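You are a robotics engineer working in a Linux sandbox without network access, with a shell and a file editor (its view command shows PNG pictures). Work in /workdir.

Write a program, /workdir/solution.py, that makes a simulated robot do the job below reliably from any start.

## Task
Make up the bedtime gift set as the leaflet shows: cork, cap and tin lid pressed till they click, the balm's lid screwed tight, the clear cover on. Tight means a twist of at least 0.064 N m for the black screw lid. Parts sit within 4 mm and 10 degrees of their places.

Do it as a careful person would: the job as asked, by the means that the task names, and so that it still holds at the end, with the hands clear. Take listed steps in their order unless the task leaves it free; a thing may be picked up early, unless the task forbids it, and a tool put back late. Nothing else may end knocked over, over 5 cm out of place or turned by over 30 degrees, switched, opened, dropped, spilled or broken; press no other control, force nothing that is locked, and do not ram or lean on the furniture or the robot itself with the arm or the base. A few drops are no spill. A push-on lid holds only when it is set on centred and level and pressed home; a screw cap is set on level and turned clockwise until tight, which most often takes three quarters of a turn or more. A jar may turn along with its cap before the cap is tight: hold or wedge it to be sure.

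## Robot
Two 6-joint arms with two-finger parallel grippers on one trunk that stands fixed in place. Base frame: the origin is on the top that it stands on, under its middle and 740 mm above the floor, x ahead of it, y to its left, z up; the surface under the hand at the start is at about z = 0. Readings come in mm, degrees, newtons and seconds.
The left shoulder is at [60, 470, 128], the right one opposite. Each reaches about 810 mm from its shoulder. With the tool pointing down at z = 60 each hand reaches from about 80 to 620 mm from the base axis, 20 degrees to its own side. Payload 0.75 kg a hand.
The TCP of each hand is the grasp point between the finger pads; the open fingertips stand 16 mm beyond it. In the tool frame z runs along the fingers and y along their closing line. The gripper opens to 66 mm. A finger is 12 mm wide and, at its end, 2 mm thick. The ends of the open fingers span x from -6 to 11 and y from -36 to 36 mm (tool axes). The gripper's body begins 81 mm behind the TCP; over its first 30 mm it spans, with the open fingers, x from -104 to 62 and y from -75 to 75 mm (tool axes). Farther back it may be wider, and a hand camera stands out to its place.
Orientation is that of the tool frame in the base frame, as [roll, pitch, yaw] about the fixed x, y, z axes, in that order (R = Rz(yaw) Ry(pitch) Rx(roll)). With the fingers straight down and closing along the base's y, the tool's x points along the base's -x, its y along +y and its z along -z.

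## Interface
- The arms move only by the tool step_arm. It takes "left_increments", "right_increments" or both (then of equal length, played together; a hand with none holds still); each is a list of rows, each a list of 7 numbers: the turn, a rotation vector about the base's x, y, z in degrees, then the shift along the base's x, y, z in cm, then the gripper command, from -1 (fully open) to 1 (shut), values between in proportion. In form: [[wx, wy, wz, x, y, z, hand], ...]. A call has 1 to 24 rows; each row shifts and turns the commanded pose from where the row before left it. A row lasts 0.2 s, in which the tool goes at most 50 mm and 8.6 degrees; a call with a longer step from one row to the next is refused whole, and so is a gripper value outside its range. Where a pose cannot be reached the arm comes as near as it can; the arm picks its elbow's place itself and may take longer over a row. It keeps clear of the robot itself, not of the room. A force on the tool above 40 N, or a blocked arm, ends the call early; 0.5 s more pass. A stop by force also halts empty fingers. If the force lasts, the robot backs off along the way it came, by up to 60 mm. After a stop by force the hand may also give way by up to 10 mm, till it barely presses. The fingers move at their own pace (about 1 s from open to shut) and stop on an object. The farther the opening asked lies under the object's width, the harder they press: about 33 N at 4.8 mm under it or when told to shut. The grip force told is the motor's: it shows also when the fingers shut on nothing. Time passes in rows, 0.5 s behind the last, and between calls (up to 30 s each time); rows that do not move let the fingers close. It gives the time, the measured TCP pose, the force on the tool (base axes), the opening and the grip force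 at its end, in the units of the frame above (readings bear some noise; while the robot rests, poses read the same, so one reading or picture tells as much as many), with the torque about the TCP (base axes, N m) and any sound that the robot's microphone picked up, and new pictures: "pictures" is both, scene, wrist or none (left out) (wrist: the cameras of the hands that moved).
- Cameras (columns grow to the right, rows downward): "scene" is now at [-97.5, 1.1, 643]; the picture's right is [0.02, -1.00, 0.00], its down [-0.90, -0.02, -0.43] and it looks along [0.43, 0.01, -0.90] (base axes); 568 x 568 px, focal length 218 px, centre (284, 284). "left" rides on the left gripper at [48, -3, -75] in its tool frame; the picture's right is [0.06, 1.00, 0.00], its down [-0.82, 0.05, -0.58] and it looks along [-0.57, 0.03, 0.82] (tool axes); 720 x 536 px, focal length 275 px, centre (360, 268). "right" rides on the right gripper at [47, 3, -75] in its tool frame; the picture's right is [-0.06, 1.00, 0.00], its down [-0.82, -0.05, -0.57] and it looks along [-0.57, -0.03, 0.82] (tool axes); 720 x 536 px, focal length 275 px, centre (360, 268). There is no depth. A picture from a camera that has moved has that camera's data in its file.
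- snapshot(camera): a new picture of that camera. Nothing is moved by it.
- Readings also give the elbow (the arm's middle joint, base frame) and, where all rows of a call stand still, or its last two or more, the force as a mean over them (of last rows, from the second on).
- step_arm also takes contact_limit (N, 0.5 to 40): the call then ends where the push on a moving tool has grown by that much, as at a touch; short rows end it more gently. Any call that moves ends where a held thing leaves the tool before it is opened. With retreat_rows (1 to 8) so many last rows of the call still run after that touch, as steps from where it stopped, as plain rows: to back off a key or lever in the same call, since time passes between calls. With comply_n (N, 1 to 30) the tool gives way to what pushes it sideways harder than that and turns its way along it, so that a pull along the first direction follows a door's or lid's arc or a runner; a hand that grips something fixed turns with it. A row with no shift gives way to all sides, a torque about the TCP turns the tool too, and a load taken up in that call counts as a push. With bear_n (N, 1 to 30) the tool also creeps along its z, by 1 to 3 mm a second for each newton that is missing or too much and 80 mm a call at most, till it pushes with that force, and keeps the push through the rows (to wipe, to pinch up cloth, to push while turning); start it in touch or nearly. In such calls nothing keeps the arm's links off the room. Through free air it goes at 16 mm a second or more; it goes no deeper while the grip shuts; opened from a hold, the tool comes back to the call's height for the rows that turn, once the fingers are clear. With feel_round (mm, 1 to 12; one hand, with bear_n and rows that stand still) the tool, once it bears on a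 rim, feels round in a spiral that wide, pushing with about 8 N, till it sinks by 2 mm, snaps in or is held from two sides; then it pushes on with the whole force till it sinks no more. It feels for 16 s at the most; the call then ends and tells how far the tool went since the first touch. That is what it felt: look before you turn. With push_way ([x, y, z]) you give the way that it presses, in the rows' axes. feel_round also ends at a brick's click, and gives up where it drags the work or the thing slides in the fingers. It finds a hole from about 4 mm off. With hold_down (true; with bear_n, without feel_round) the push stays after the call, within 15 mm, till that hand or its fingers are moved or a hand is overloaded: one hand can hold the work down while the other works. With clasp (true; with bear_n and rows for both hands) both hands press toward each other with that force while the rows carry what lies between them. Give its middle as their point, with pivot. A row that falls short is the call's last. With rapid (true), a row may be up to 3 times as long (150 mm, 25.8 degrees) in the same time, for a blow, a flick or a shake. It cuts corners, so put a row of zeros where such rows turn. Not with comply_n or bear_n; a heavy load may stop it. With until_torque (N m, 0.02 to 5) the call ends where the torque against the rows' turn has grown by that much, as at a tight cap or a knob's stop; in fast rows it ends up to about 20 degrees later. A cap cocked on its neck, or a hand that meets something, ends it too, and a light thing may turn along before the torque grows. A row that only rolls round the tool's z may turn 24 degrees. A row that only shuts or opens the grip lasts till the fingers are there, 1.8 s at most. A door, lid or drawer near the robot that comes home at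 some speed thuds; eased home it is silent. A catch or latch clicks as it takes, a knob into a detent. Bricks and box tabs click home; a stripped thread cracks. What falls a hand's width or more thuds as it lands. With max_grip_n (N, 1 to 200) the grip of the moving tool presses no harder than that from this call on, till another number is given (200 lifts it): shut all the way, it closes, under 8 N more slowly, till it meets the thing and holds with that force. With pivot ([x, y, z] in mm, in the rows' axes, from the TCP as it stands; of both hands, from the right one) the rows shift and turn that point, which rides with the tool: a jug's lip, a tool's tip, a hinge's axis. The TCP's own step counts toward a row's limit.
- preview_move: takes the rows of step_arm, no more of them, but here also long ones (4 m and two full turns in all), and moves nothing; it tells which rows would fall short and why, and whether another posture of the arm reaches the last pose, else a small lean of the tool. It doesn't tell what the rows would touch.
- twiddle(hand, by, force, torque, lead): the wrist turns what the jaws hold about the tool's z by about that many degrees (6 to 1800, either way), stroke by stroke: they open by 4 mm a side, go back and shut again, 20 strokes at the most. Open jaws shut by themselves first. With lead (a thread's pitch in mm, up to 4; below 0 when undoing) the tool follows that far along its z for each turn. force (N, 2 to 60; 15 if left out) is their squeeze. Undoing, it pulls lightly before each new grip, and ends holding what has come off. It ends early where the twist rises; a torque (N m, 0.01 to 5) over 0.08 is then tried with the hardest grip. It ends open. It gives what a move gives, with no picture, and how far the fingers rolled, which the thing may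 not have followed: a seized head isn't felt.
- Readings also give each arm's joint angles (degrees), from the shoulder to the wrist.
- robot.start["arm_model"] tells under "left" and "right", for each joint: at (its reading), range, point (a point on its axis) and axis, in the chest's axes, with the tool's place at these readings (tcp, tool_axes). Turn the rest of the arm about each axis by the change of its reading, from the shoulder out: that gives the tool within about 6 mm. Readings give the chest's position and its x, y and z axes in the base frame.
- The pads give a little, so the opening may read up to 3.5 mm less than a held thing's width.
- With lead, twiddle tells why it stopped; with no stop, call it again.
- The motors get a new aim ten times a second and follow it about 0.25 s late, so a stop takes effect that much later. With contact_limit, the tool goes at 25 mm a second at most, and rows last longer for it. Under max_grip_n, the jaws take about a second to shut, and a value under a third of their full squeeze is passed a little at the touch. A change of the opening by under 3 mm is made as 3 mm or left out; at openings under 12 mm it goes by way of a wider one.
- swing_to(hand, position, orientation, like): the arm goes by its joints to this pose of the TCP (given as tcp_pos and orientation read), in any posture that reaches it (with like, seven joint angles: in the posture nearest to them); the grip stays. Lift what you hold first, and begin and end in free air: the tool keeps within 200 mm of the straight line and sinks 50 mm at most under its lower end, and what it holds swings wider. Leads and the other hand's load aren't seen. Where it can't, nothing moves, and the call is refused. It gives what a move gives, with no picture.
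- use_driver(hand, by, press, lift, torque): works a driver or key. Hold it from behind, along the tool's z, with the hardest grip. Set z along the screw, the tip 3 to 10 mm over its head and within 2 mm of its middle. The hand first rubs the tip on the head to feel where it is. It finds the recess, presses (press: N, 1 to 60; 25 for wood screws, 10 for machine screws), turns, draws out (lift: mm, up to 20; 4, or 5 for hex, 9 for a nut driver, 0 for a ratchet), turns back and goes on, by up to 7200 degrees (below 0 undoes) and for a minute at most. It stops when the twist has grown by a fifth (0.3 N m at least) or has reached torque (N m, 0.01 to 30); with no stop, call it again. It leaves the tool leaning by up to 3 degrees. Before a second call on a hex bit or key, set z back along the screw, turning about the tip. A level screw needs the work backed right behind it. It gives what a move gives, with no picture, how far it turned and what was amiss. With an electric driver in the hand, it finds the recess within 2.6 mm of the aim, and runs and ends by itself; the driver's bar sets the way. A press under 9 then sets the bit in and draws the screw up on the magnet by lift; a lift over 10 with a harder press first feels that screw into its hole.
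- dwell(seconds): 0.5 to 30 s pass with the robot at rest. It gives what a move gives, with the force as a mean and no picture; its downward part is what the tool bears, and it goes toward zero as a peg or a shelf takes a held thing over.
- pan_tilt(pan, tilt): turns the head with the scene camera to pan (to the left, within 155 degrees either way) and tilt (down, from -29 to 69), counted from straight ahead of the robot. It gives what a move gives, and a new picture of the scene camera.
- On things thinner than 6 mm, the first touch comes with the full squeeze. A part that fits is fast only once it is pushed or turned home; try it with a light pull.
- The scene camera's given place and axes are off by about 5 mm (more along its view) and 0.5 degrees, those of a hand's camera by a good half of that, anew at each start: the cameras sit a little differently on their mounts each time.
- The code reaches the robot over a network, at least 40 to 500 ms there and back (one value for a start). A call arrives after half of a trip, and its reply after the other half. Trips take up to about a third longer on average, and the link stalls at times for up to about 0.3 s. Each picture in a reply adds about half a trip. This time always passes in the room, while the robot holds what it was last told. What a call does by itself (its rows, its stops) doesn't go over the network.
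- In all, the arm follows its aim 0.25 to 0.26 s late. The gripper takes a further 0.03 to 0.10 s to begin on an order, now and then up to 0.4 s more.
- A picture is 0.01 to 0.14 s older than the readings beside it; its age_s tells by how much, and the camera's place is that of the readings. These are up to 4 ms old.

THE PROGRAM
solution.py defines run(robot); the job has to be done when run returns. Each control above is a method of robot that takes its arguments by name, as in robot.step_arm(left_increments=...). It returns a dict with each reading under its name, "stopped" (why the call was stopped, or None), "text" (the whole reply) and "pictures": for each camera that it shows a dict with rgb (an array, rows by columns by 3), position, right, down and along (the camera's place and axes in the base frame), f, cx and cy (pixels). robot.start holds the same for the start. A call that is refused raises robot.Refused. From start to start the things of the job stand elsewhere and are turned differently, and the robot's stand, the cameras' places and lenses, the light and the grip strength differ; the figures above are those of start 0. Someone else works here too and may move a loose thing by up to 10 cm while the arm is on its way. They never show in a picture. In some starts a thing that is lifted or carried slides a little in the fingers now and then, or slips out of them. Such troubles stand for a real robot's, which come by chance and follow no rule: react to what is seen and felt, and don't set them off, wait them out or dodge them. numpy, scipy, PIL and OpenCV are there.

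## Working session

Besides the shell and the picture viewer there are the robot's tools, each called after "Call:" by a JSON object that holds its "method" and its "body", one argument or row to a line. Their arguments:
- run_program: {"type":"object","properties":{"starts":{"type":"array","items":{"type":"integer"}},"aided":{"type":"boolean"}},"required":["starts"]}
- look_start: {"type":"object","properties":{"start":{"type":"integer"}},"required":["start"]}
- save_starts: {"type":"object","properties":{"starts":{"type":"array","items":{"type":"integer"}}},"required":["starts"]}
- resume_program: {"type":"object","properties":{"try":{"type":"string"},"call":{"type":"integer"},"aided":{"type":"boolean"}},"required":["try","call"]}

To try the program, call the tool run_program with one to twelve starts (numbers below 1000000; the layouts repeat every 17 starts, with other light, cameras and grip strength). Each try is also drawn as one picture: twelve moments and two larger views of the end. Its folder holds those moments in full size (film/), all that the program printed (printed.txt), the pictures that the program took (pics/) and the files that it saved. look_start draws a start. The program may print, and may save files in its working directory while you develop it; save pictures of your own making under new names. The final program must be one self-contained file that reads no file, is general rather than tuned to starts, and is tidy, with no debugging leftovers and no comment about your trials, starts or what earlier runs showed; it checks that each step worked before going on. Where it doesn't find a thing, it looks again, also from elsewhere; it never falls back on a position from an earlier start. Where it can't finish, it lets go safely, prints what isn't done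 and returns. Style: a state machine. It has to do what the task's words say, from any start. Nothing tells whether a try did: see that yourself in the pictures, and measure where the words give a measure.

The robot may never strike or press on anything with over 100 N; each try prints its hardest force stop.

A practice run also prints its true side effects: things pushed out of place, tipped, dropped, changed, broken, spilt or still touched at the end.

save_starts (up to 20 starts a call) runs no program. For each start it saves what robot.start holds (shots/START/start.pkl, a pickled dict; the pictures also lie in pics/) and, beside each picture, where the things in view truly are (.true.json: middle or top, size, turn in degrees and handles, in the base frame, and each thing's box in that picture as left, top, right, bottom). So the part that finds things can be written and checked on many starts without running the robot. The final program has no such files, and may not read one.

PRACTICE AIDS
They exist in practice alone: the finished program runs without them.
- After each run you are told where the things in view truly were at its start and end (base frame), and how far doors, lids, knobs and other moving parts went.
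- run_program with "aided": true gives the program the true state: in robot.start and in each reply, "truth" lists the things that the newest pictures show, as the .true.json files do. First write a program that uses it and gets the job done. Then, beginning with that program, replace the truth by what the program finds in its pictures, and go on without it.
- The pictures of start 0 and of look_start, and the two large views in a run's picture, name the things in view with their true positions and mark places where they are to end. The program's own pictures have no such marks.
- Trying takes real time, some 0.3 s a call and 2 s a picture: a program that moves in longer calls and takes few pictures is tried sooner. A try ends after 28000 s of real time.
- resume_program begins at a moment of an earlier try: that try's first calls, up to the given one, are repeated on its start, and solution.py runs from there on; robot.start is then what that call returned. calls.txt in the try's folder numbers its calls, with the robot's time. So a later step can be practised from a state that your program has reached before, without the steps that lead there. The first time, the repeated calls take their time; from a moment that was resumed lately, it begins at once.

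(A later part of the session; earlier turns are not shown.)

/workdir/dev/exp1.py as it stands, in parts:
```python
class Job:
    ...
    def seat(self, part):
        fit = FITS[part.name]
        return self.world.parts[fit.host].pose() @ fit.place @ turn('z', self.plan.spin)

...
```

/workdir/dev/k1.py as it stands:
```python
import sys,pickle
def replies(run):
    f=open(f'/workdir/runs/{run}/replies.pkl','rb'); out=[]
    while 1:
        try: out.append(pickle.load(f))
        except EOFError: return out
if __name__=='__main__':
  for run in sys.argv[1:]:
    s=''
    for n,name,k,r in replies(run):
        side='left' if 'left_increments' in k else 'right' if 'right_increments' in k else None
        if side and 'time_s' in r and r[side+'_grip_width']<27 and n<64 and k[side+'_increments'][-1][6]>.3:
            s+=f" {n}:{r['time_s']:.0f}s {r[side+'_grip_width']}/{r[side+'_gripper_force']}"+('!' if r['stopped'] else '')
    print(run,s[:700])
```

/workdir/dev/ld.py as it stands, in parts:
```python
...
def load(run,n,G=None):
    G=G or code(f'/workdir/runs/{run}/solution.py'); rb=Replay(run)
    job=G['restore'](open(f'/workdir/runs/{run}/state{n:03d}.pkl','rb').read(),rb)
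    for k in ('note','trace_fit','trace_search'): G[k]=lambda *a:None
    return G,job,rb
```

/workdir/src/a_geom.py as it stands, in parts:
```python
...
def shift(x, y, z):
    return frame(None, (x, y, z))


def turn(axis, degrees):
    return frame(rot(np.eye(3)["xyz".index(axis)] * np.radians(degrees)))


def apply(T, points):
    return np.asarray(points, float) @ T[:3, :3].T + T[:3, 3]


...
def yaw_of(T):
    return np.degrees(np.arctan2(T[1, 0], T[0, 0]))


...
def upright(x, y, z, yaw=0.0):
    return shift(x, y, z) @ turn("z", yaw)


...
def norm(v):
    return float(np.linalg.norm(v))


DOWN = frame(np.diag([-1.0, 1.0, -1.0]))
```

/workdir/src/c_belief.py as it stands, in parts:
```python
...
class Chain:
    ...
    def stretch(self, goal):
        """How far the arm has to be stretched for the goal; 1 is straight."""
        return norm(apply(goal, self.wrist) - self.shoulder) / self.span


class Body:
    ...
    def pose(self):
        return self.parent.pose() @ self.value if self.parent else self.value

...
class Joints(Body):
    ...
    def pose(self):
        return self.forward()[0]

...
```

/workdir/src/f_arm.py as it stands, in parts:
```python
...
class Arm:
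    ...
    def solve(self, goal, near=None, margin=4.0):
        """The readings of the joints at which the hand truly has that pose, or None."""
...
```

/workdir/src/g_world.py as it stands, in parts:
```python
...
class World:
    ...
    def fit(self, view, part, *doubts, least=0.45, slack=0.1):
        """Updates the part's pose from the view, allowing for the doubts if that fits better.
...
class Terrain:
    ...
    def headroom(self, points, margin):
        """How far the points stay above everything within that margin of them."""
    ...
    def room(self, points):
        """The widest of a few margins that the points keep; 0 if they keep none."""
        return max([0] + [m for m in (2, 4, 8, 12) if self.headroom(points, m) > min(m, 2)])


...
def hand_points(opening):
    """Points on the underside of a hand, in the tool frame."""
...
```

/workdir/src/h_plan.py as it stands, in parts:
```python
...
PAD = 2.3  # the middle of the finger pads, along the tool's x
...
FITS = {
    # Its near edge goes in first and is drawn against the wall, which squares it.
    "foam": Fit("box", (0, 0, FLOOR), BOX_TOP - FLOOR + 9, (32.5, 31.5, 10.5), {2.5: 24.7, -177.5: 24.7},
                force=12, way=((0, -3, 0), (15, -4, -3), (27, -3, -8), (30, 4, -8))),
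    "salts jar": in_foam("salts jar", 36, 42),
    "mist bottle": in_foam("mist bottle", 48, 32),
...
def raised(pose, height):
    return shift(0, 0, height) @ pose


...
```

View /tmp/m.png

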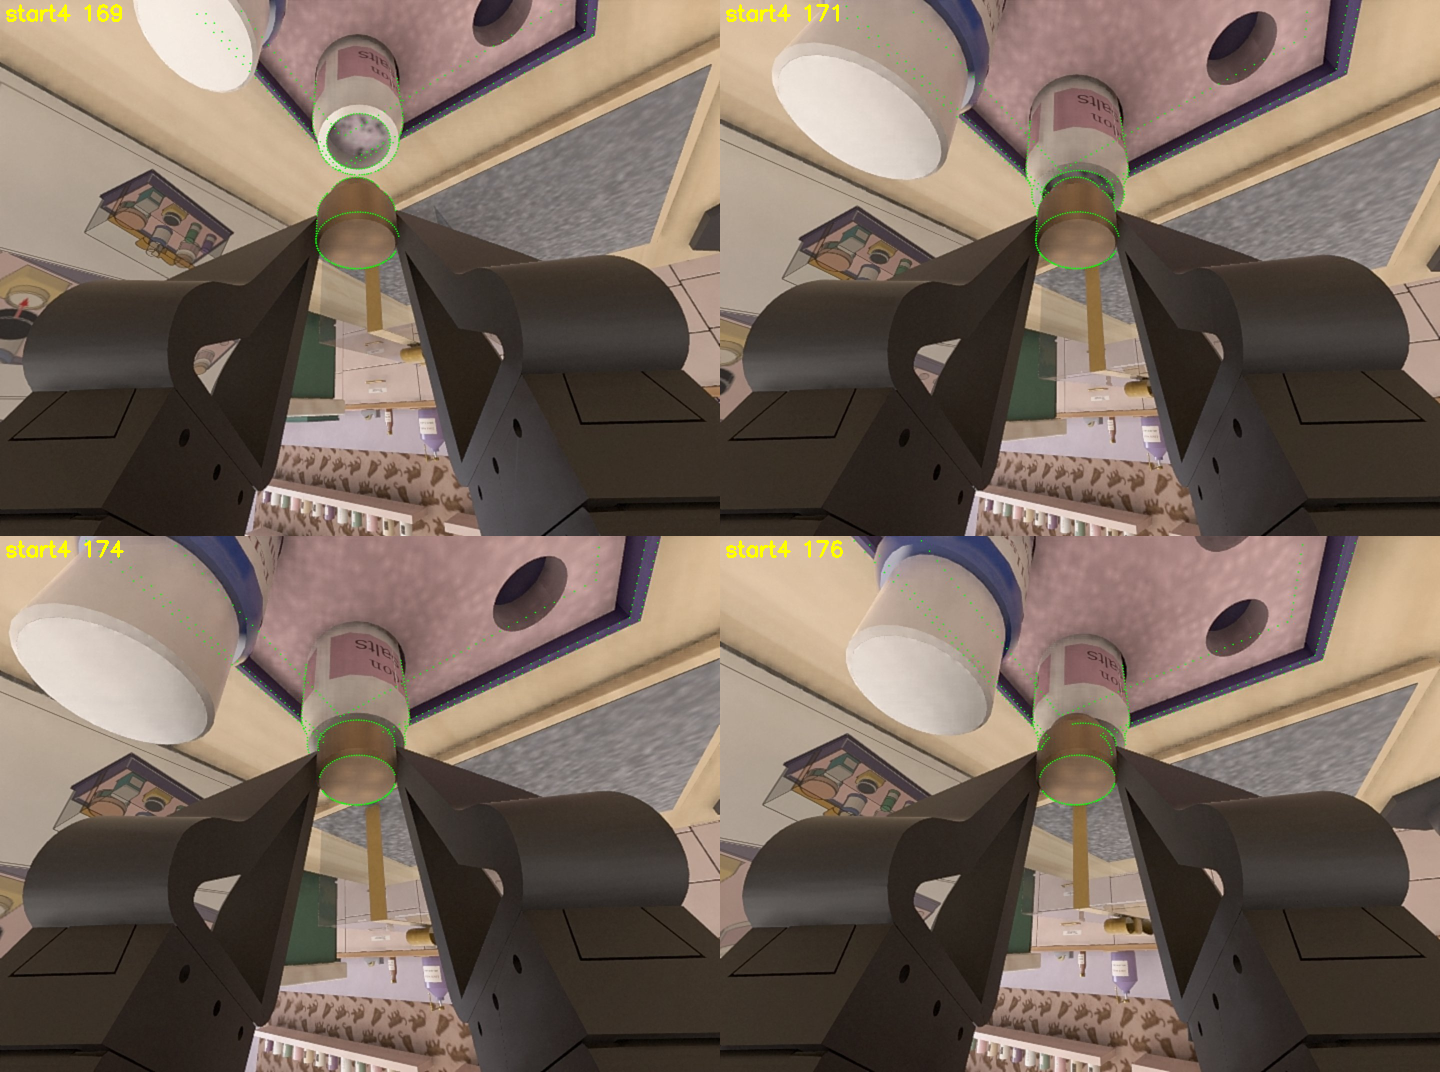

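```bash
cd /workdir; for s in 3 6 9 11 12 14; do echo "== $s"; grep -E "STATE press|touch|  press |[0-9] press |snap|TROUBLE press|plan .*(cork|spray|tin lid)" runs/016_start$s/log.txt | sed -E 's/ +/ /g; s/\[ /[/g; s/ \]/]/g; s/\(\[[0-9., -]*\], [-0-9.]*, ([0-9]*),.*/tilt \1/; s/.*heard.*snap.*/SNAP/' | awk '/STATE press/{printf "\n  %s %s: ",$5,$6; next} /plan/{printf "\n%s",$0; next} /touch/{sub(/.*touch/,"T"); sub(/\] \[.*/,"]"); printf "%s ",$0; next} /SNAP/{printf "SNAP "; next} {sub(/.*press /,""); sub(/\] \[[-0-9., ]*, /,"] F"); printf "| %s ",$0}' | cut -c1-420; echo; done
```

```text
== 3

 65 238 plan right tin lid cost 4.69 yaw 2.17 -24.80 lean 0.05 spin -45.00 stretch 0.79
  tin lid: T [0.72 0.19 0.45] | 3 [1.06 0.61 0.26] F12.3] tilt 0 | 5.50 [1.06 0.01 -0.05] F15.0] tilt 1 | 8 [1.15 -0.45 -0.29] F22.4] tilt 1 SNAP | 10 [0.85 -0.23 -0.96] F26.9] tilt 0 
 90 292 plan right spray cap cost 4.01 yaw 47.23 65.11 lean 0.02 spin 0.00 stretch 0.87
  spray cap: T [-0.41 0.56 -0.63] | 3 [-0.18 0.99 -0.83] F10.2] tilt 0 | 5.50 [-0.51 0.57 -0.83] F13.2] tilt 0 | 8 [-0.48 0.89 -1.03] F23.2] tilt 1 SNAP | 10 [-0.84 0.17 -2.11] F21.0] tilt 0 
112 342 plan right cork cost 2.63 yaw 17.25 35.20 lean 0.03 spin 0.00 stretch 0.92
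  cork : T [0.06 -1.59 3.66] | 3 [-0.05 -1.73 3.55] F11.9] tilt 0 | 5.50 [0.06 -2.09 3.55] F14.1] tilt 1 | 8 [0.08 -2.38 3.13] F26.5] tilt 1 | 10 [0.18 -2.57 3.03] F25.1] tilt 1 SNAP | 12 [-0.24 -2.81 2.42] F33.8] tilt 1 

== 6

 71 254 plan right tin lid cost 5.03 yaw 19.00 54.25 lean 6.98 spin 45.00 stretch 0.74
  tin lid: T [-0.08 -1.04 1.51] | 3 [0.11 -1.11 1.42] F9.0] tilt 0 SNAP | 5.50 [-0.31 -1.33 0.21] F16.0] tilt 1 
 91 301 plan right spray cap cost 4.00 yaw 34.07 54.31 lean 0.05 spin 30.00 stretch 0.89
  spray cap: T [-0.17 -0.42 0.39] | 3 [0.04 -0.71 -0.41] F9.5] tilt 0 SNAP | 5.50 [-0.38 -0.78 -1.51] F10.9] tilt 0 
113 352 plan right cork cost 8.89 yaw 4.09 54.33 lean 7.03 spin 60.00 stretch 0.93
  cork : T [1.12 0.78 3.18] | 3 [1.35 0.8 2.98] F14.6] tilt 0 SNAP | 5.50 [1.33 -0.11 2.22] F18.8] tilt 0 

== 9

 70 248 plan right tin lid cost 6.17 yaw 17.74 24.04 lean 14.03 spin 15.00 stretch 0.67
  tin lid: T [-0.22 -1.16 0.95] | 3 [-0.33 -0.93 0.76] F13.0] tilt 1 | 5.50 [-0.93 -1.4 0.28] F15.1] tilt 2 SNAP | 8 [-1.19 -1.92 -0.13] F18.4] tilt 1 
 92 298 plan right spray cap cost 4.01 yaw 47.80 54.01 lean 0.03 spin 15.00 stretch 0.84
  spray cap: T [0.84 0.86 -0.73] | 3 [0.96 0.98 -1.23] F15.3] tilt 1 SNAP | 5.50 [1.08 0.96 -1.94] F18.4] tilt 0 
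115 350 plan right cork cost 2.89 yaw 17.83 68.96 lean 0.03 spin 60.00 stretch 0.93
  cork : T [0.25 0.21 1.71] | 3 [0.25 0.31 1.61] F9.3] tilt 0 SNAP | 5.50 [0.14 0.28 0.5] F20.1] tilt 0 

== 11

 71 249 plan right tin lid cost 5.59 yaw 43.68 135.96 lean 7.01 spin 90.00 stretch 0.75
  tin lid: T [0.33 -1.76 0.3] | 3 [0.46 -2.11 0.33] F8.7] tilt 1 SNAP | 5.50 [0.32 -2.43 -0.71] F12.4] tilt 1 
 91 301 plan right spray cap cost 4.00 yaw 43.71 61.05 lean 0.02 spin 15.00 stretch 0.86
  spray cap: T [0.36 0.43 -0.45] | 3 [0.59 0.88 -0.67] F17.2] tilt 1 | 5.50 [0.28 0.25 -0.87] F15.5] tilt 1 SNAP | 8 [-0.03 -0.07 -1.96] F20.4] tilt 0 
115 358 plan right cork cost 3.97 yaw 13.63 151.11 lean 0.02 spin 135.00 stretch 0.94
  cork : T [1.52 -0.33 2.46] | 3 [1.63 0.1 2.26] F10.3] tilt 0 | 5.50 [1.62 -0.34 2.12] F19.8] tilt 0 | 8 [1.37 -1.18 2.01] F16.4] tilt 0 SNAP | 10 [1.87 -0.55 0.91] F27.3] tilt 0 

== 12

 70 234 plan right tin lid cost 5.21 yaw -3.79 40.93 lean 6.98 spin 45.00 stretch 0.80
 71 239 plan right tin lid cost 5.53 yaw 39.82 130.75 lean 7.00 spin 90.00 stretch 0.83
  tin lid: T [0.39 0.38 -0.04] | 3 [0.74 0.09 -0.22] F9.8] tilt 0 | 5.50 [0.68 -0.45 -1.] F16.2] tilt 2 SNAP | 8 [0.43 -0.34 -1.36] F23.2] tilt 1 
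 93 293 plan right spray cap cost 5.00 yaw 41.22 55.80 lean 7.02 spin 15.00 stretch 0.90
  spray cap: T [-0.38 -1.6 0.54] | 3 [-0.89 -3.3 -1.31] F8.9] tilt 4 | 5.50 [-1.49 -3.97 -1.73] F15.4] tilt 5 SNAP | 8 [-2.06 -4.08 -1.98] F22.1] tilt 4 
115 346 plan right cork cost 11.36 yaw -3.81 -94.21 lean 20.98 spin -90.00 stretch 0.91
  cork : T [0.14 0.69 7.61] | 3 [0.95 -0.54 6.74] F10.5] tilt 3 SNAP | 5.50 [0.78 -1.05 6.26] F17.1] tilt 2 

== 14

 86 281 plan right tin lid cost 4.25 yaw -7.11 29.36 lean 0.06 spin 30.00 stretch 0.69
  tin lid: T [-0.94 0.25 0.32] | 3 [-0.63 0.49 -0.09] F14.8] tilt 1 SNAP | 5.50 [-0.74 0.4 -0.98] F19.3] tilt 0 
106 330 plan right spray cap cost 4.00 yaw 37.07 59.30 lean 0.03 spin 15.00 stretch 0.80
  spray cap: T [-0.17 0.91 1.44] | 3 [-0.04 1.13 1.23] F12.9] tilt 1 | 5.50 [-0.25 1.03 1.14] F18.4] tilt 1 | 8 [-0.87 0.68 0.55] F18.1] tilt 1 SNAP | 10 [-0.87 0.41 -0.35] F23.4] tilt 0 
127 379 plan right cork cost 4.00 yaw 7.69 59.25 lean 0.05 spin 45.00 stretch 0.87
  cork : T [0.77 0.32 2.67] | 3 [0.53 0.21 2.56] F8.1] tilt 0 | 5.50 [0.65 -0.01 2.37] F19.3] tilt 0 | 8 [0.24 -0.43 2.38] F19.3] tilt 0 SNAP | 10 [0.57 -0.15 1.37] F27.5] tilt 0 
```

```bash
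cd /workdir; grep -h "wide" runs/016_start*/log.txt | awk '{print $4,$5}' | sed 's/ ok//; s/ BAD//' | sort | uniq -c; for s in 3 9 11; do echo == $s; awk '/STATE grasp cork/,/STATE choose cork/' runs/016_start$s/log.txt | grep -E "wide|seen|STATE|sunk|down" | sed -E 's/ +/ /g; s/\[ /[/g; s/ \]/]/g' | cut -c1-150; done
```

```text
      2 balm jar
      7 box
      7 candle tin
     11 cork
      3 cover
      3 foam
      2 green roll-on
      4 mist bottle
      6 packaging board
      2 purple roll-on
      1 salts jar
      2 screw lid
      5 spray cap
      4 tea caddy
      3 tin lid
== 3
113 347 STATE grasp cork
116 355 STATE carry cork
117 360 STATE insert cork
120 368 sunk 8.71 [-0.01 0.25 9.83 -0.24 0.34 0.32] [-1.7, -0.4, 3.6]
121 369 sunk 6 [-0.16 -1.03 8.89 -0.64 0.4 0.63] [-2.3, -5.2, 0.2]
122 371 sunk 9 [-0.54 -1.05 6.22 -0.78 0.59 0.22] [-3.4, -5.4, 1.0]
123 371 seen [-0.48 -1. 5.95 -0.89 0.82 0.32] entry 7.30 ([297.0, 4.0, 80.0], 114.0, 0, [69.0, 90.0])
126 379 sunk 8.85 [0.9 0.18 9.16 -0.25 0.43 0.2] [-3.9, -8.8, -0.3]
127 381 sunk 6 [1.26 0.49 9.55 -0.17 0.33 0.59] [-1.6, -2.4, 1.2]
128 383 sunk 9 [1.2 0.23 6.96 -0.38 0.46 0.18] [0.1, -0.1, 3.6]
129 383 seen [1.02 0.5 7. -0.42 0.62 0.22] entry 7.30 ([298.0, 5.0, 81.0], 114.0, 1, [70.0, 92.0])
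134 394 sunk 10.03 [-0.3 -1.02 6.15 -0.53 0.47 0.] [-8.5, -17.7, -3.0]
135 396 sunk 6 [-0.02 -0.05 6.04 -0.33 0.35 0.09] [-4.3, -10.8, -0.7]
136 398 sunk 9 [-0.62 0.05 2.58 -0.63 0.62 0.19] [-2.4, -5.2, 1.8]
137 400 down [-0.03 0.48 2.45 -0.52 0.45 0.18] [-4.0, -8.7, -1.2]
137 400 seen [-0.23 0.47 2.38 -0.54 0.48 0.24] entry 7.30 ([297.0, 5.0, 76.0], 114.0, 1, [65.0, 87.0])
137 400 STATE release cork
138 402 STATE inspect cork
139 404 STATE press cork
151 424 STATE inspect cork
152 426 STATE choose cork
== 9
116 354 STATE grasp cork
120 363 fit cork ok s0.79 v0.86 u0 wide [0.13 -0.29 1.35 -0.57 0.05 -4.92]
120 363 STATE carry cork
121 367 fit cork ok s0.70 v0.84 u0 wide [-0.33 0.01 -0.6 0.02 1.29 -4.63]
121 367 STATE insert cork
123 372 fit cork ok s0.76 v0.81 u0 wide [0.08 0.16 -0.03 0.48 -0.11 -4.77]
124 374 fit cork ok s0.72 v0.83 u0 wide [0.27 -0.02 -0.18 -0.2 -0.43 -4.41]
126 378 sunk 7.90 [0.22 1.41 9.61 0.74 -0.35 -9.14] [3.4, 5.2, 4.1]
127 380 sunk 6 [-0.36 0.69 9.5 0.46 -0.21 -9.14] [-3.0, -6.2, -1.0]
128 382 sunk 9 [0.07 0.83 8.08 0.35 -0.28 -9.44] [-5.4, -11.4, -0.9]
129 382 fit cork ok s0.71 v0.91 u0 wide [-0.59 -1.05 0.95 -2.56 0.13 -2.69]
129 382 seen [0.74 -0.2 8.98 -1.49 -2.15 -12.11] entry 7.30 ([296.0, 10.0, 83.0], 153.0, 2, [72.0, 94.0])
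143 408 sunk 9.10 [-0.82 0.05 4.56 -0.47 0.16 0.11] [-2.4, -3.3, 3.1]
144 410 sunk 6 [-0.04 -0.83 0.63 -0.87 0.45 0.41] [-8.0, -15.4, -0.4]
145 410 fit cork ok s0.81 v0.67 u0 wide [-0.23 0.24 0.08 0.91 0.5 -2.91]
145 410 seen [-0.28 -0.65 0.76 -0.73 1.4 -2.52] entry 7.30 ([295.0, 9.0, 74.0], 167.0, 3, [63.0, 86.0])
145 410 STATE release cork
146 413 STATE inspect cork
147 416 STATE press cork
154 429 STATE inspect cork
155 430 STATE choose cork
== 11
116 363 STATE grasp cork
122 375 STATE carry cork
124 382 fit cork ok s0.76 v0.94 u0 wide [-0.29 -0.24 0.83 0.04 0.46 -4.]
124 382 STATE insert cork
128 394 sunk 6.75 [0.75 0.41 8.98 0.27 -0.01 -1.84] [-2.6, -5.8, 0.5]
129 396 sunk 6 [0.3 0.63 8.76 0.29 0.09 -1.54] [1.9, 1.8, 3.1]
130 398 sunk 9 [0.93 -0.07 7.03 -0.12 0.02 -2.33] [-5.4, -10.5, -0.1]
131 398 fit cork ok s0.78 v0.96 u0 wide [0.16 0.12 -0.13 0.39 -0.2 -4.14]
131 398 seen [0.54 0.08 6.85 -0.15 0.47 -6.48] entry 7.30 ([307.0, 17.0, 81.0], -131.0, 1, [70.0, 92.0])
134 406 fit cork ok s0.77 v0.94 u0 wide [0.02 -0. 0.01 0.06 0.07 -4.25]
138 415 sunk 11.27 [0.58 0.07 7.72 0.06 -0.07 -0.26] [1.1, 1.5, 4.1]
139 417 sunk 6 [-0.48 -0.39 7.08 -0.1 0.29 0.33] [-1.9, -3.4, 1.9]
140 420 sunk 9 [-0.11 -1.53 2.14 -0.66 0.39 -0.24] [-6.6, -12.6, -1.5]
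141 421 down [-0.21 -1.77 1.45 -0.76 0.41 -0.24] [-2.4, -4.9, 1.1]
141 421 seen [-0.21 0.45 1.37 -0.75 0.49 -0.88] entry 7.30 ([306.0, 16.0, 76.0], -119.0, 2, [65.0, 87.0])
141 421 STATE release cork
142 424 STATE inspect cork
143 427 STATE press cork
153 445 STATE inspect cork
154 447 STATE choose cork
```

```bash
cd /workdir; for s in 3 6 9 11 12 14; do echo "== $s"; awk '/STATE grasp cover/,0' runs/016_start$s/log.txt | grep -E "plan|hover|sunk|down|seen|TROUBLE|RESULT" | sed -E 's/ +/ /g; s/\[ /[/g; s/ \]/]/g; s/^ //' | awk '$3=="hover"{n++; h=$0; next} $3=="sunk"{ if(n){sub(/.*hover/,"",h); printf "\n%s n=%d H%s :",$1,n,h; n=0}; printf " (%s: %s %s %s y%s", $4, $5,$6,$7,$10; next} $3=="down"{printf " D%s",$6; next} $3=="seen"{printf " SEEN%s %s %s y%s true %s", $4,$5,$6,$9,$14; next} {printf "\n   %s", substr($0,1,70)}' | head -14 | cut -c1-260; echo; done; cat dev/j9.py; sed -n 1,131p src/b_shapes.py | grep -n -A14 "def squashed"
```

```text
== 3

   307 778 in hand vs plan [-0.57 -0.33 -1.24 -0.16 -0.1 0.01] width 19.2
319 n=9 H [-0.09 0.09 -8.46 0.66 0.35 -0.15] over 8.46 : (13.46: [0.52 -1.53 31.7 y0.02] (6: [-0.24 -0.27 31.16 y-0.23] (9: [-0.4 -0.52 30.17 y-0.06] SEEN[-0.16 -0.37 30.08 y-0.05] true 96.0],
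328 n=4 H [-0.32 -0.35 -7.18 0.29 0.09 0.02] over 7.18 : (12.18: [0.46 0.75 31.11 y-0.03] (6: [-0.21 1.05 30.75 y-0.17] (9: [0.12 1.18 29.44 y0.14] SEEN[0.35 1.27 29.47 y0.14] true 95.0],
337 n=4 H [0.1 0.08 -3.94 0.18 0.01 -0.04] over 3.94 : (8.94: [0.58 1.21 29.05 y0.01] (6: [0.87 1.79 29.54 y0.04] (9: [0.41 0.96 28.75 y0.28] SEEN[0.36 0.78 28.7 y0.29] true 94.0],
345 n=3 H [-0.13 -0.11 -5.84 0.29 0.13 0.13] over 5.84 : (10.84: [0.02 -0.29 32.85 y-0.12] (6: [-1.22 1.82 32.01 y-0.55] (9: [-0.05 0.09 32.66 y-0.13] SEEN[-0.15 -0. 32.56 y-0.11] true 98.0],
361 n=9 H [0.62 0.95 -6.65 0.72 0.19 0.09] over 6.65 : (11.04: [0.4 -0.52 33.34 y-0.12] (6: [0.11 0.99 33.36 y-0.41] (9: [0.34 0.4 33.34 y0.17] SEEN[0.28 0.35 33.33 y0.18] true 99.0],
   364 910 TROUBLE insert the cover does not go into its place
379 n=9 H [-0.93 -0.6 -7.99 0.39 0.45 0.15] over 7.99 : (13.32: [-0.38 -0.45 26.41 y0.17] (6: [-0.27 0.38 21.86 y-0.1] D1.04 SEEN[2.34 -2.31 0.69 y-0.1] true 67.0],
   383 960 RESULT cover 0.00 [0. 0. 0. 0. 0. 0.] ([293.0, -68.0, 67.0], -
   387 1005 RESULT cover 0.00 [0. 0. 0. 0. 0. 0.] ([293.0, -68.0, 67.0], 
   391 1051 RESULT cover 0.00 [0. 0. 0. 0. 0. 0.] ([293.0, -68.0, 67.0], 
   391 1051 TROUBLE inspect the cover does not sit in its place
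   418 1594 TROUBLE approach the cover is not to be seen

== 6

   286 801 in hand vs plan [1.06 0.31 -0.6 -0.02 -0.08 0.05] width 19.10
299 n=9 H [1.18 -0.95 -8.1 0.27 0.05 -0.06] over 8.10 : (13.73: [0.77 -1.06 31.13 y-0.38] (6: [-0.03 -0.9 31.7 y-0.61] (9: [0.15 -0.06 29.01 y-0.19] SEEN[0.04 0.1 29.11 y-0.21] true 95.0],
308 n=4 H [0.2 0.01 -4.1 0.23 0.04 -0.1] over 4.10 : (9.10: [0.56 -1.05 32.13 y0.06] (6: [-0.8 0.17 31.59 y-0.47] (9: [-0.04 0.39 31.84 y0.04] SEEN[0.04 0.41 31.87 y0.05] true 98.0],
325 n=9 H [-0.48 -1.19 -9.35 0.39 -0.03 -0.62] over 9.35 : (12.30: [-0.89 0.3 25.36 y-0.29] (6: [-0.95 0.82 21.04 y-0.56] D0.56 SEEN[0.96 -0.71 0.71 y-0.26] true 67.0],
   329 905 RESULT cover True [0.49 0.34 0.17 0.15 -0.04 0.12] ([304.0, -4

== 9

   316 763 in hand vs plan [1.33 -0.22 -1.03 0.2 0.04 0.05] width 19.00
322 n=3 H [0.13 0.14 -5.09 0.14 0.05 -0.14] over 5.09 : (10.09: [-0.14 -0.08 29.62 y-0.35] (6: [-0.61 1.04 27.18 y-0.32] (9: [-0.67 1.41 24.31 y0.28] D1.09 SEEN[0.19 -0.97 1.12 y0.05] true 67.0],
   327 792 RESULT cover 0.00 [0. 0. 0. 0. 0. 0.] ([259.0, -54.0, 67.0], -
   333 901 RESULT cover 0.00 [0. 0. 0. 0. 0. 0.] ([259.0, -54.0, 67.0], -
   337 947 RESULT cover 0.00 [0. 0. 0. 0. 0. 0.] ([259.0, -54.0, 67.0], -
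   337 947 TROUBLE inspect the cover does not sit in its place
   364 1411 TROUBLE approach the cover is not to be seen
   390 1865 TROUBLE approach the cover is not to be seen

== 11

   320 878 in hand vs plan [0.22 0.09 -0.59 0.01 -0.15 -0.06] width 19.10
325 n=2 H [0.28 -0.28 -3.55 -0.02 0.11 0.05] over 3.55 : (8.55: [-0.5 0.01 29.64 y-0.22] (6: [-0.67 0.73 30.12 y-0.53] (9: [0.51 -0.79 27.33 y0.01] SEEN[0.78 -1.07 27.23 y0.04] true 92.0],
340 n=9 H [0.03 1.87 -5.55 0.51 0.26 0.25] over 5.55 : (10.29: [-0.62 0.98 30.17 y-0.29] (6: [0.55 -0.07 30.19 y-0.22] (9: [-0.14 0.37 29.69 y-0.09] SEEN[-0.17 -0.16 29.78 y-0.08] true 95.0],
355 n=9 H [-0.54 1.7 -4.27 0.54 0.32 0.41] over 4.27 : (8.94: [-0.88 0.33 29.5 y0.11] (6: [-0.67 0.33 29.4 y0.01] (9: [-0.48 -0.27 28.5 y0.21] SEEN[-0.3 -1.07 28.55 y0.2] true 94.0],
371 n=9 H [-0.68 0.13 -8.37 0.48 0.28 -0.15] over 8.37 : (14.36: [0.43 -2.08 27.33 y-0.33] (6: [0.05 -1.86 26.22 y-0.26] (9: [-0.09 -0.58 22.55 y0.16] D1.55 D1.54 SEEN[1.5 -2.28 1.28 y0.07] true 67.0],
   377 1027 RESULT cover 0.00 [0. 0. 0. 0. 0. 0.] ([275.0, -55.0, 67.0], 
   381 1073 RESULT cover 0.00 [0. 0. 0. 0. 0. 0.] ([275.0, -55.0, 67.0], 
   385 1120 RESULT cover 0.00 [0. 0. 0. 0. 0. 0.] ([275.0, -55.0, 67.0], 
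   385 1120 TROUBLE inspect the cover does not sit in its place
   412 1457 TROUBLE approach the cover is not to be seen
   438 1803 TROUBLE approach the cover is not to be seen

== 12

   292 741 in hand vs plan [-1.22 -0.07 0.15 0.36 -0.03 -0.1] width 19.20
297 n=2 H [0.2 -0.31 -6.37 0.36 0.23 0.08] over 6.37 : (11.37: [0.54 -0.75 32.47 y-0.11] (6: [0.05 0.69 32.3 y-0.24] (9: [0.11 -0.53 31.28 y-0.24] SEEN[0.24 -0.55 31.28 y-0.22] true 97.0],
311 n=8 H [-0.09 0.09 -8.89 0.6 0.31 -0.03] over 8.89 : (13.89: [0.47 -0.78 30.13 y0.04] (6: [-0.21 0.06 30.46 y-0.28] (9: [0.1 0.31 27.68 y0.17] SEEN[0.17 0.51 27.74 y0.17] true 94.0],
321 n=5 H [0.26 -0.24 -5.24 0.13 0.08 -0.07] over 5.24 : (10.24: [0.58 -1.21 31.04 y-0.] (6: [-0.81 0.03 30.47 y-0.26] (9: [-0.18 0.57 29.09 y0.22] SEEN[-0.06 0.76 29.08 y0.2] true 95.0],
333 n=7 H [-0.14 0.49 -5.79 0.22 0.19 0.01] over 5.79 : (10.79: [0.39 -1.68 29.69 y0.03] (6: [0.21 -0.95 30.12 y-0.3] (9: [0.31 -1.01 27.53 y0.25] SEEN[0.59 -0.93 27.46 y0.25] true 93.0],
344 n=6 H [-0.33 -0.13 -4.1 0.09 0.11 0.07] over 4.10 : (9.10: [0.67 -0.18 32.4 y-0.35] (6: [-0.59 1.38 32.14 y-0.8] (9: [0.12 1.2 31.35 y-0.12] SEEN[0.28 1.45 31.36 y-0.13] true 97.0],
   347 878 TROUBLE insert the cover does not go into its place
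354 n=3 H [-0.06 -0.1 -5.03 0.2 0.23 0.1] over 5.03 : (10.03: [-0.7 0.46 30.27 y-0.38] (6: [-0.91 -0.36 31.36 y-0.58] (9: [-0.41 -0.23 29.07 y-0.3] SEEN[-0.43 -0.03 29.13 y-0.3] true 95.0],
369 n=9 H [-0.96 1.78 -8.53 0.74 0.47 0.04] over 8.53 : (13.14: [-0.78 0.04 30.82 y-0.33] (6: [-0.99 0.24 30.72 y-0.43] (9: [-0.4 -1.39 31.39 y-0.02] SEEN[-0.24 -1.17 31.35 y-0.02] true 97.0],
380 n=6 H [-0.09 0.29 -5.77 0.27 0.17 -0.08] over 5.77 : (10.77: [0.09 0.19 29.12 y0.1] (6: [-0.28 1.3 29.15 y-0.3] (9: [0.4 1.12 28.14 y-0.03] SEEN[0.42 1.17 28.05 y-0.04] true 94.0],
394 n=9 H [0.08 0.2 -6.25 0.38 0.21 0.02] over 6.25 : (11.25: [0.61 -1.56 30.66 y-0.05] (6: [-0.36 -0.21 30.59 y-0.3] (9: [0.54 -0.41 29.79 y0.1] SEEN[0.48 -0.31 29.79 y0.09] true 96.0],
400 n=1 H [-0.24 0.06 -7.34 0.41 0.02 -0.04] over 7.34 : (12.34: [1.17 -0.33 31.47 y-0.27] (6: [0.59 0.6 31.2 y-0.59] (9: [1.13 1.55 28.84 y-0.32] SEEN[1.38 1.58 28.96 y-0.31] true 95.0],
   403 1017 TROUBLE insert the cover does not go into its place

== 14

   318 922 in hand vs plan [-0.41 -0.07 -0.82 0.35 -0.23 0.59] width 19.1
331 n=9 H [0.53 -0.78 -6.86 0.23 0.1 -0.16] over 6.86 : (12.84: [-0.41 -1.7 30.11 y-0.61] (6: [-0.48 -0.6 29.77 y-0.92] (9: [-0.42 0.64 25.41 y-0.26] SEEN[-0.69 0.39 25.37 y-0.29] true 92.0],
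338 n=2 H [0.28 0.18 -4.21 0.13 0.01 0.06] over 4.21 : (9.21: [0.48 -0.17 31.09 y-0.11] (6: [-0.29 0.72 31.07 y-0.61] (9: [0.29 0.14 31.28 y0.04] SEEN[0.15 0.03 31.27 y-0.] true 98.0],
349 n=6 H [-0.2 -0.17 -7.49 0.46 -0.02 -0.13] over 7.49 : (12.49: [1.21 0.25 29.63 y-0.31] (6: [1.21 -0.85 29.86 y-0.2] (9: [0.81 -0.74 29.55 y0.05] SEEN[0.83 -0.75 29.5 y0.03] true 96.0],
363 n=7 H [0.07 0.1 -7.1 0.15 0.03 -0.05] over 7.10 : (12.10: [-0.3 1.19 24.29 y0.04] D-0.04 SEEN[0.56 -2.69 -0.07 y0.1] true 67.0],
   366 1037 RESULT cover 0.00 [0. 0. 0. 0. 0. 0.] ([252.0, -91.0, 67.0], 
   371 1114 RESULT cover True [-0.31 -0.25 0.31 -0.04 -0.02 -0.07] ([252.

import sys; sys.path.insert(0,'/workdir/dev')
from ld import *
import builtins
np.set_printoptions(precision=2,suppress=True,linewidth=200,sign=' ',floatmode='fixed')
D=[]
for d in sorted(glob.glob('/workdir/runs/016_*')):
    run=d.split('/')[-1]; cps=sorted(int(f[-7:-4]) for f in glob.glob(d+'/state*.pkl'))
    G=code(d+'/solution.py'); p=builtins.print; builtins.print=lambda *a,**k:None; rb=Replay(run); builtins.print=p
    for n,m in zip(cps,cps[1:]+[999]):
        job=G['restore'](open(f'{d}/state{n:03d}.pkl','rb').read(),rb)
        for side,arm in job.world.arms.items():
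            C,aim,q0=arm.command,arm.aim,arm.q
            if arm.adrift: continue
            for i in range(n+1,m+1):
                if i not in rb.calls or rb.calls[i][0]=='swing_to': break
                name,k=rb.calls[i]; rows=k.get(side+'_increments')
                if not rows: continue
                A=[aim]
                for r in rows:
                    C=G['nudge'](C,np.r_[np.array(r[3:6])*10,np.radians(r[:3])]); aim=arm.chain.inverse(C,aim); A.append(aim)
                r=rb.R[i]
                if r['stopped'] or aim is None: break
                T=G['frame'](G['Rotation'].from_euler('xyz',r[side+'_orientation'],degrees=True).as_matrix(),r[side+'_tcp_pos'])
                q=arm.chain.inverse(T,np.radians(r[side+'_joint angles'])[G['JOINTS']]); lev=arm.joints.levers_at(q); A=np.degrees(np.array(A))
                sinkish=abs(A[-1,2]-A[0,2])<.02
                for j in (1,2):
                    st=np.diff(A[:,j]); dq=np.degrees(q-q0)[j]
                    if abs(dq)>.5 and (st*np.sign(dq)>-.03).all() and not sinkish and not (job.part and job.fit.closure and T[2,3]<125 and job.arm is arm and r[side+'_grip_width']<3):
                        D.append((int(run[9:]),side=='left',j,np.sign(dq),abs(lev[j]),np.degrees(aim-q)[j],abs(st).max(),T[2,3],r[side+'_grip_width']))
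                q0=q
D=np.array(D); np.save('/tmp/band.npy',D)
for j in (1,2):
  print('joint',j)
  for lo,hi in ((.1,.25),(.25,.33),(.33,.41),(.41,.48),(.48,.6)):
    o=[]
    for s in (1,-1):
      for slow in (1,0):
        X=D[(D[:,2]==j)&(D[:,3]==s)&(D[:,4]>lo)&(D[:,4]<=hi)&((D[:,6]<2.2)==slow)][:,5]
        o.append(f"{'+' if s>0 else '-'}{'slow' if slow else 'fast'} n{len(X):3d} {np.median(X):5.2f}±{np.std(X):.2f}" if len(X)>2 else ' '*21)
    print(lo,hi,' | '.join(o))
67:    def squashed(self, axes, scale, shear=0.0):
68-        """The shape, narrowed and sheared along the y of these axes."""
69-        return self.mapped(axes @ frame([[1, 0, 0], [shear, scale, 0], [0, 0, 1]]) @ inv(axes))
70-
71-    def hides(self, eye, points, grow):
72-        return np.any([s.crosses(eye, points, grow) for s in self.solids], axis=0)
73-
74-    def edges(self, eye, step):
75-        """Points, step radians apart, on the lines seen from eye, and the lines' ways there."""
76-        points, ways = spread(self.marks, eye, step)
77-        found = [(points, ways, ~self.hides(eye, points, -0.2))]
78-        for solid in (s for s in self.solids if s.colour):
79-            points, ways = spread(solid.outline(eye), eye, step)
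80-            seen = np.ones(len(points), bool)
81-            for other in self.solids:
```

```bash
cd /workdir/dev; python3 j9.py; cat > j10.py <<'E'
import numpy as np
D=np.load('/tmp/band.npy')
for j,(sag,base) in ((1,(2.9,.4)),(2,(1.1,.29))):
  for name,g,h,new in (('old',.8,.8,0),('none',0,0,1),('shared.8',.8,.8,1),('shared.4',.4,.4,1),('own.8',.8,0,1),('own.5',.5,0,1),('own.3',.3,0,1),('own.5+.15',.5,.15,1),('own.4+.2',.4,.2,1)):
    E=[]
    for run in set(D[:,0]):
      for side in (0,1):
        e={1:0,-1:0}
        for r in D[(D[:,0]==run)&(D[:,1]==side)&(D[:,2]==j)]:
            s=int(r[3]); L=r[4]
            p=(-sag*L+s*(base+.57*sag*L)) if new else (-(2.3 if j==1 else 1.1)*L+s*(.85 if j==1 else .48))
            err=r[5]-p-e[s]; E.append((s,r[6]<2.2,err,L))
            c=np.clip(err,-1.15,1.15); e[s]+=g*c; e[-s]+=h*c
    E=np.array(E)
    print(j,f'{name:10s}',' | '.join(f"{'dn' if s>0 else 'up'}{'slow' if sl else 'fast'} {np.median(x):5.2f} mad {np.median(abs(x)):.2f} p90 {np.percentile(abs(x),90):.2f}" for s in (1,-1) for sl in (1,0) for x in [E[(E[:,0]==s)&(E[:,1]==sl),2]]))
E
python3 j10.py
```

```text
joint 1
0.1 0.25 +slow n 11  0.05±0.32 | +fast n 14  0.35±0.27 |                       | -fast n 59 -1.22±0.26
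0.25 0.33 +slow n  5  0.05±0.06 | +fast n 19  0.05±0.28 | -slow n  5 -1.57±0.18 | -fast n 79 -1.49±0.29
0.33 0.41 +slow n 52 -0.05±0.27 | +fast n 34 -0.13±0.26 | -slow n 17 -2.16±0.19 | -fast n 25 -1.94±0.25
0.41 0.48 +slow n 39 -0.11±0.33 | +fast n 39 -0.11±0.41 | -slow n 14 -2.27±0.28 | -fast n 26 -2.19±0.32
0.48 0.6 +slow n 30 -0.33±0.37 | +fast n 37 -0.11±0.85 | -slow n 15 -2.92±0.36 | -fast n 20 -2.59±0.25
joint 2
0.1 0.25 +slow n 40  0.16±0.29 | +fast n  4  0.06±0.16 | -slow n 22 -0.70±0.28 |                      
0.25 0.33 +slow n166  0.09±0.51 | +fast n149  0.08±0.48 | -slow n126 -0.74±0.51 | -fast n118 -0.91±0.98
0.33 0.41 +slow n  6 -0.24±0.50 |                       | -slow n 16 -0.82±0.38 |                      
0.41 0.48                       |                       |                       |                      
0.48 0.6                       |                       |                       |                      
1 old        dnslow  0.17 mad 0.23 p90 0.54 | dnfast  0.03 mad 0.20 p90 0.79 | upslow -0.35 mad 0.37 p90 0.66 | upfast -0.06 mad 0.27 p90 0.76
1 none       dnslow  0.01 mad 0.17 p90 0.47 | dnfast  0.02 mad 0.21 p90 0.97 | upslow -0.01 mad 0.19 p90 0.54 | upfast  0.19 mad 0.22 p90 0.49
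1 shared.8   dnslow -0.01 mad 0.16 p90 0.42 | dnfast -0.10 mad 0.20 p90 0.67 | upslow -0.01 mad 0.13 p90 0.33 | upfast  0.07 mad 0.18 p90 0.58
1 shared.4   dnslow -0.01 mad 0.13 p90 0.39 | dnfast -0.06 mad 0.18 p90 0.56 | upslow -0.02 mad 0.11 p90 0.36 | upfast  0.06 mad 0.16 p90 0.47
1 own.8      dnslow  0.01 mad 0.16 p90 0.40 | dnfast -0.01 mad 0.18 p90 0.75 | upslow -0.05 mad 0.13 p90 0.44 | upfast  0.01 mad 0.16 p90 0.39
1 own.5      dnslow -0.00 mad 0.14 p90 0.39 | dnfast  0.01 mad 0.19 p90 0.69 | upslow -0.06 mad 0.11 p90 0.44 | upfast  0.00 mad 0.14 p90 0.37
1 own.3      dnslow  0.01 mad 0.13 p90 0.38 | dnfast  0.01 mad 0.19 p90 0.64 | upslow -0.06 mad 0.13 p90 0.45 | upfast  0.04 mad 0.14 p90 0.36
1 own.5+.15  dnslow  0.01 mad 0.16 p90 0.38 | dnfast -0.00 mad 0.19 p90 0.63 | upslow -0.04 mad 0.13 p90 0.39 | upfast -0.00 mad 0.14 p90 0.38
1 own.4+.2   dnslow  0.01 mad 0.15 p90 0.39 | dnfast  0.00 mad 0.19 p90 0.62 | upslow -0.04 mad 0.13 p90 0.38 | upfast  0.03 mad 0.15 p90 0.38
2 old        dnslow -0.02 mad 0.20 p90 0.65 | dnfast  0.00 mad 0.25 p90 0.98 | upslow  0.08 mad 0.20 p90 0.59 | upfast -0.06 mad 0.30 p90 1.03
2 none       dnslow -0.06 mad 0.31 p90 0.67 | dnfast -0.08 mad 0.26 p90 0.76 | upslow  0.03 mad 0.24 p90 0.83 | upfast -0.10 mad 0.45 p90 1.67
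2 shared.8   dnslow -0.02 mad 0.19 p90 0.64 | dnfast  0.01 mad 0.24 p90 0.98 | upslow  0.05 mad 0.19 p90 0.60 | upfast -0.05 mad 0.29 p90 1.02
2 shared.4   dnslow -0.01 mad 0.19 p90 0.65 | dnfast  0.04 mad 0.22 p90 0.76 | upslow  0.02 mad 0.17 p90 0.53 | upfast  0.00 mad 0.27 p90 0.97
2 own.8      dnslow  0.00 mad 0.20 p90 0.58 | dnfast  0.05 mad 0.22 p90 0.67 | upslow  0.02 mad 0.20 p90 0.60 | upfast -0.06 mad 0.32 p90 1.21
2 own.5      dnslow  0.00 mad 0.21 p90 0.56 | dnfast  0.09 mad 0.22 p90 0.61 | upslow  0.02 mad 0.19 p90 0.56 | upfast -0.06 mad 0.33 p90 1.04
2 own.3      dnslow -0.00 mad 0.19 p90 0.63 | dnfast  0.06 mad 0.21 p90 0.57 | upslow  0.01 mad 0.17 p90 0.56 | upfast -0.02 mad 0.31 p90 1.08
2 own.5+.15  dnslow -0.00 mad 0.22 p90 0.61 | dnfast  0.07 mad 0.22 p90 0.63 | upslow  0.02 mad 0.19 p90 0.54 | upfast -0.04 mad 0.31 p90 1.00
2 own.4+.2   dnslow  0.00 mad 0.21 p90 0.62 | dnfast  0.06 mad 0.22 p90 0.65 | upslow  0.03 mad 0.18 p90 0.54 | upfast -0.03 mad 0.30 p90 1.05
```

```bash
cd /workdir/dev; cat > p7.py <<'E'
from ld import *
np.set_printoptions(precision=1,suppress=True,linewidth=200)
G,job,rb=load('016_start7',33); globals().update({k:v for k,v in G.items() if not k.startswith('__')})
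w=job.world; part=w.parts['foam']; fit=FITS['foam']; arm=w.arms['left']
for n in ('foam','cover','box'): print(n,w.parts[n].pose()[:3,3],yaw_of(w.parts[n].pose()))
terrain=w.terrain(part); seat=w.parts['box'].pose()@fit.place
for yaw,width in fit.widths.items():
  for lean in (0,7,14,21,28,35,-7,-14,-21,-28):
    hold=upright(*fit.point,yaw)@turn('y',-lean)@DOWN@shift(-PAD,0,-fit.depth); pick=part.pose()@hold
    P=apply(pick,hand_points(41.7))
    o=[]
    for spin in (0,):
        place=seat@hold; o+=[arm.chain.stretch(raised(place,68)),terrain.room(apply(place,hand_points(width+8))),arm.solve(place,margin=10) is not None]
    print(yaw,lean,'pick',[round(float(terrain.headroom(P,m)),1) for m in (2,4,8)],'str',round(arm.chain.stretch(raised(pick,90)),2),arm.solve(pick,margin=10) is not None,'place',o)
E
python3 p7.py 2>&1 | tail -24; cd ..; python3 - <<'E'
import json,glob,numpy as np
for s in range(17):
    t={x['name']:x for f in glob.glob(f'shots/{s}/pics/*.true.json') for x in (lambda j: j if isinstance(j,list) else j.get('things',j))(json.load(open(f)))}
    f,c,b=(t.get(n) for n in ('pink foam insert','clear gift cover','purple gift box base'))
    print(s,f['centre'],f['yaw'],c['centre'],c['yaw'],round(np.linalg.norm(np.array(f['centre'][:2])-c['centre'][:2])),b['centre'],b['yaw'])
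E
```

```text
picture count differs 0 30
foam [ 200.09  266.15    9.27] 5.775498729716902
cover [ 365.42  283.43   14.68] 6.15878713394066
box [259.13 -46.15  -0.48] 17.65806423071123
2.5 0 pick [-5.5, -5.5, -5.5] str 0.51 True place [0.9089467021057831, 12, True]
2.5 7 pick [-0.3, -0.3, -0.3] str 0.49 True place [0.9058107575200269, 12, True]
2.5 14 pick [-0.7, -0.7, -0.7] str 0.47 True place [0.9031238999990948, 12, True]
2.5 21 pick [-1.0, -1.0, -1.0] str 0.45 True place [0.9009303606937661, 12, True]
2.5 28 pick [-1.1, -1.1, -1.1] str 0.43 True place [0.8992665513295677, 0, True]
2.5 35 pick [-1.2, -1.2, -1.2] str 0.41 True place [0.8981602733435345, 0, True]
2.5 -7 pick [-37.3, -37.3, -38.8] str 0.53 True place [0.9124806166999248, 12, True]
2.5 -14 pick [-53.6, -53.6, -53.6] str 0.55 True place [0.9163555406049562, 8, True]
2.5 -21 pick [-69.3, -69.3, -69.3] str 0.56 True place [0.9205097855016663, 4, True]
2.5 -28 pick [-85.7, -85.7, -85.7] str 0.58 True place [0.9248780912069201, 2, True]
-177.5 0 pick [-5.5, -5.5, -16.4] str 0.5 True place [0.908130683159971, 12, True]
-177.5 7 pick [-23.7, -23.7, -23.7] str 0.52 True place [0.9115973920730975, 12, True]
-177.5 14 pick [-32.0, -32.0, -32.0] str 0.54 True place [0.9154158900372378, 12, True]
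-177.5 21 pick [-41.3, -41.3, -41.3] str 0.56 True place [0.9195252440485921, 12, True]
-177.5 28 pick [-51.5, -51.5, -51.5] str 0.58 True place [0.9238607378980104, 0, True]
-177.5 35 pick [-62.2, -62.2, -62.2] str 0.59 True place [0.9283550373381653, 0, True]
-177.5 -7 pick [-0.2, -0.2, -0.2] str 0.48 True place [0.9050717617072381, 12, True]
-177.5 -14 pick [-0.6, -0.6, -0.6] str 0.46 True place [0.90247058587363, 12, True]
-177.5 -21 pick [-0.8, -0.8, -0.8] str 0.44 True place [0.9003700479940547, 12, True]
-177.5 -28 pick [-0.9, -0.9, -0.9] str 0.42 True place [0.8988050640667937, 12, True]
0 [242.0, 387.0, 22.0] -108.0 [401.0, 334.0, 73.0] -108.0 168 [304.0, -73.0, 17.0] -82.0
1 [237.0, 341.0, 22.0] -96.0 [405.0, 324.0, 73.0] -96.0 169 [303.0, 38.0, 17.0] -108.0
2 [235.0, 236.0, 22.0] -90.0 [403.0, 236.0, 73.0] -90.0 168 [291.0, -63.0, 17.0] -96.0
3 [201.0, 244.0, 22.0] -87.0 [369.0, 254.0, 73.0] -87.0 168 [294.0, -63.0, 17.0] -69.0
4 [275.0, 328.0, 22.0] -92.0 [443.0, 323.0, 73.0] -92.0 168 [317.0, 28.0, 17.0] -95.0
5 [220.0, 294.0, 22.0] -103.0 [384.0, 256.0, 73.0] -103.0 168 [284.0, -62.0, 17.0] -71.0
6 [223.0, 301.0, 22.0] -99.0 [389.0, 275.0, 73.0] -99.0 168 [305.0, -43.0, 17.0] -96.0
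7 [208.0, 261.0, 22.0] -85.0 [375.0, 275.0, 73.0] -85.0 168 [261.0, -52.0, 17.0] -73.0
8 [219.0, 283.0, 22.0] -100.0 [385.0, 253.0, 73.0] -100.0 169 [248.0, -59.0, 17.0] -72.0
9 [208.0, 228.0, 22.0] -92.0 [375.0, 222.0, 73.0] -92.0 167 [256.0, -53.0, 17.0] -95.0
10 [240.0, 362.0, 22.0] -97.0 [407.0, 343.0, 73.0] -97.0 168 [246.0, 2.0, 17.0] -106.0
11 [220.0, 267.0, 22.0] -94.0 [388.0, 256.0, 73.0] -94.0 168 [280.0, -47.0, 17.0] -87.0
12 [250.0, 333.0, 22.0] -87.0 [417.0, 341.0, 73.0] -87.0 167 [309.0, -12.0, 17.0] -95.0
13 [245.0, 347.0, 22.0] -89.0 [413.0, 351.0, 73.0] -89.0 168 [263.0, 58.0, 17.0] -76.0
14 [219.0, 280.0, 22.0] -102.0 [383.0, 245.0, 73.0] -102.0 168 [259.0, -85.0, 17.0] -87.0
15 [232.0, 236.0, 22.0] -89.0 [400.0, 239.0, 73.0] -89.0 168 [248.0, -80.0, 17.0] -107.0
16 [232.0, 265.0, 22.0] -89.0 [400.0, 268.0, 73.0] -89.0 168 [316.0, -60.0, 17.0] -67.0
```

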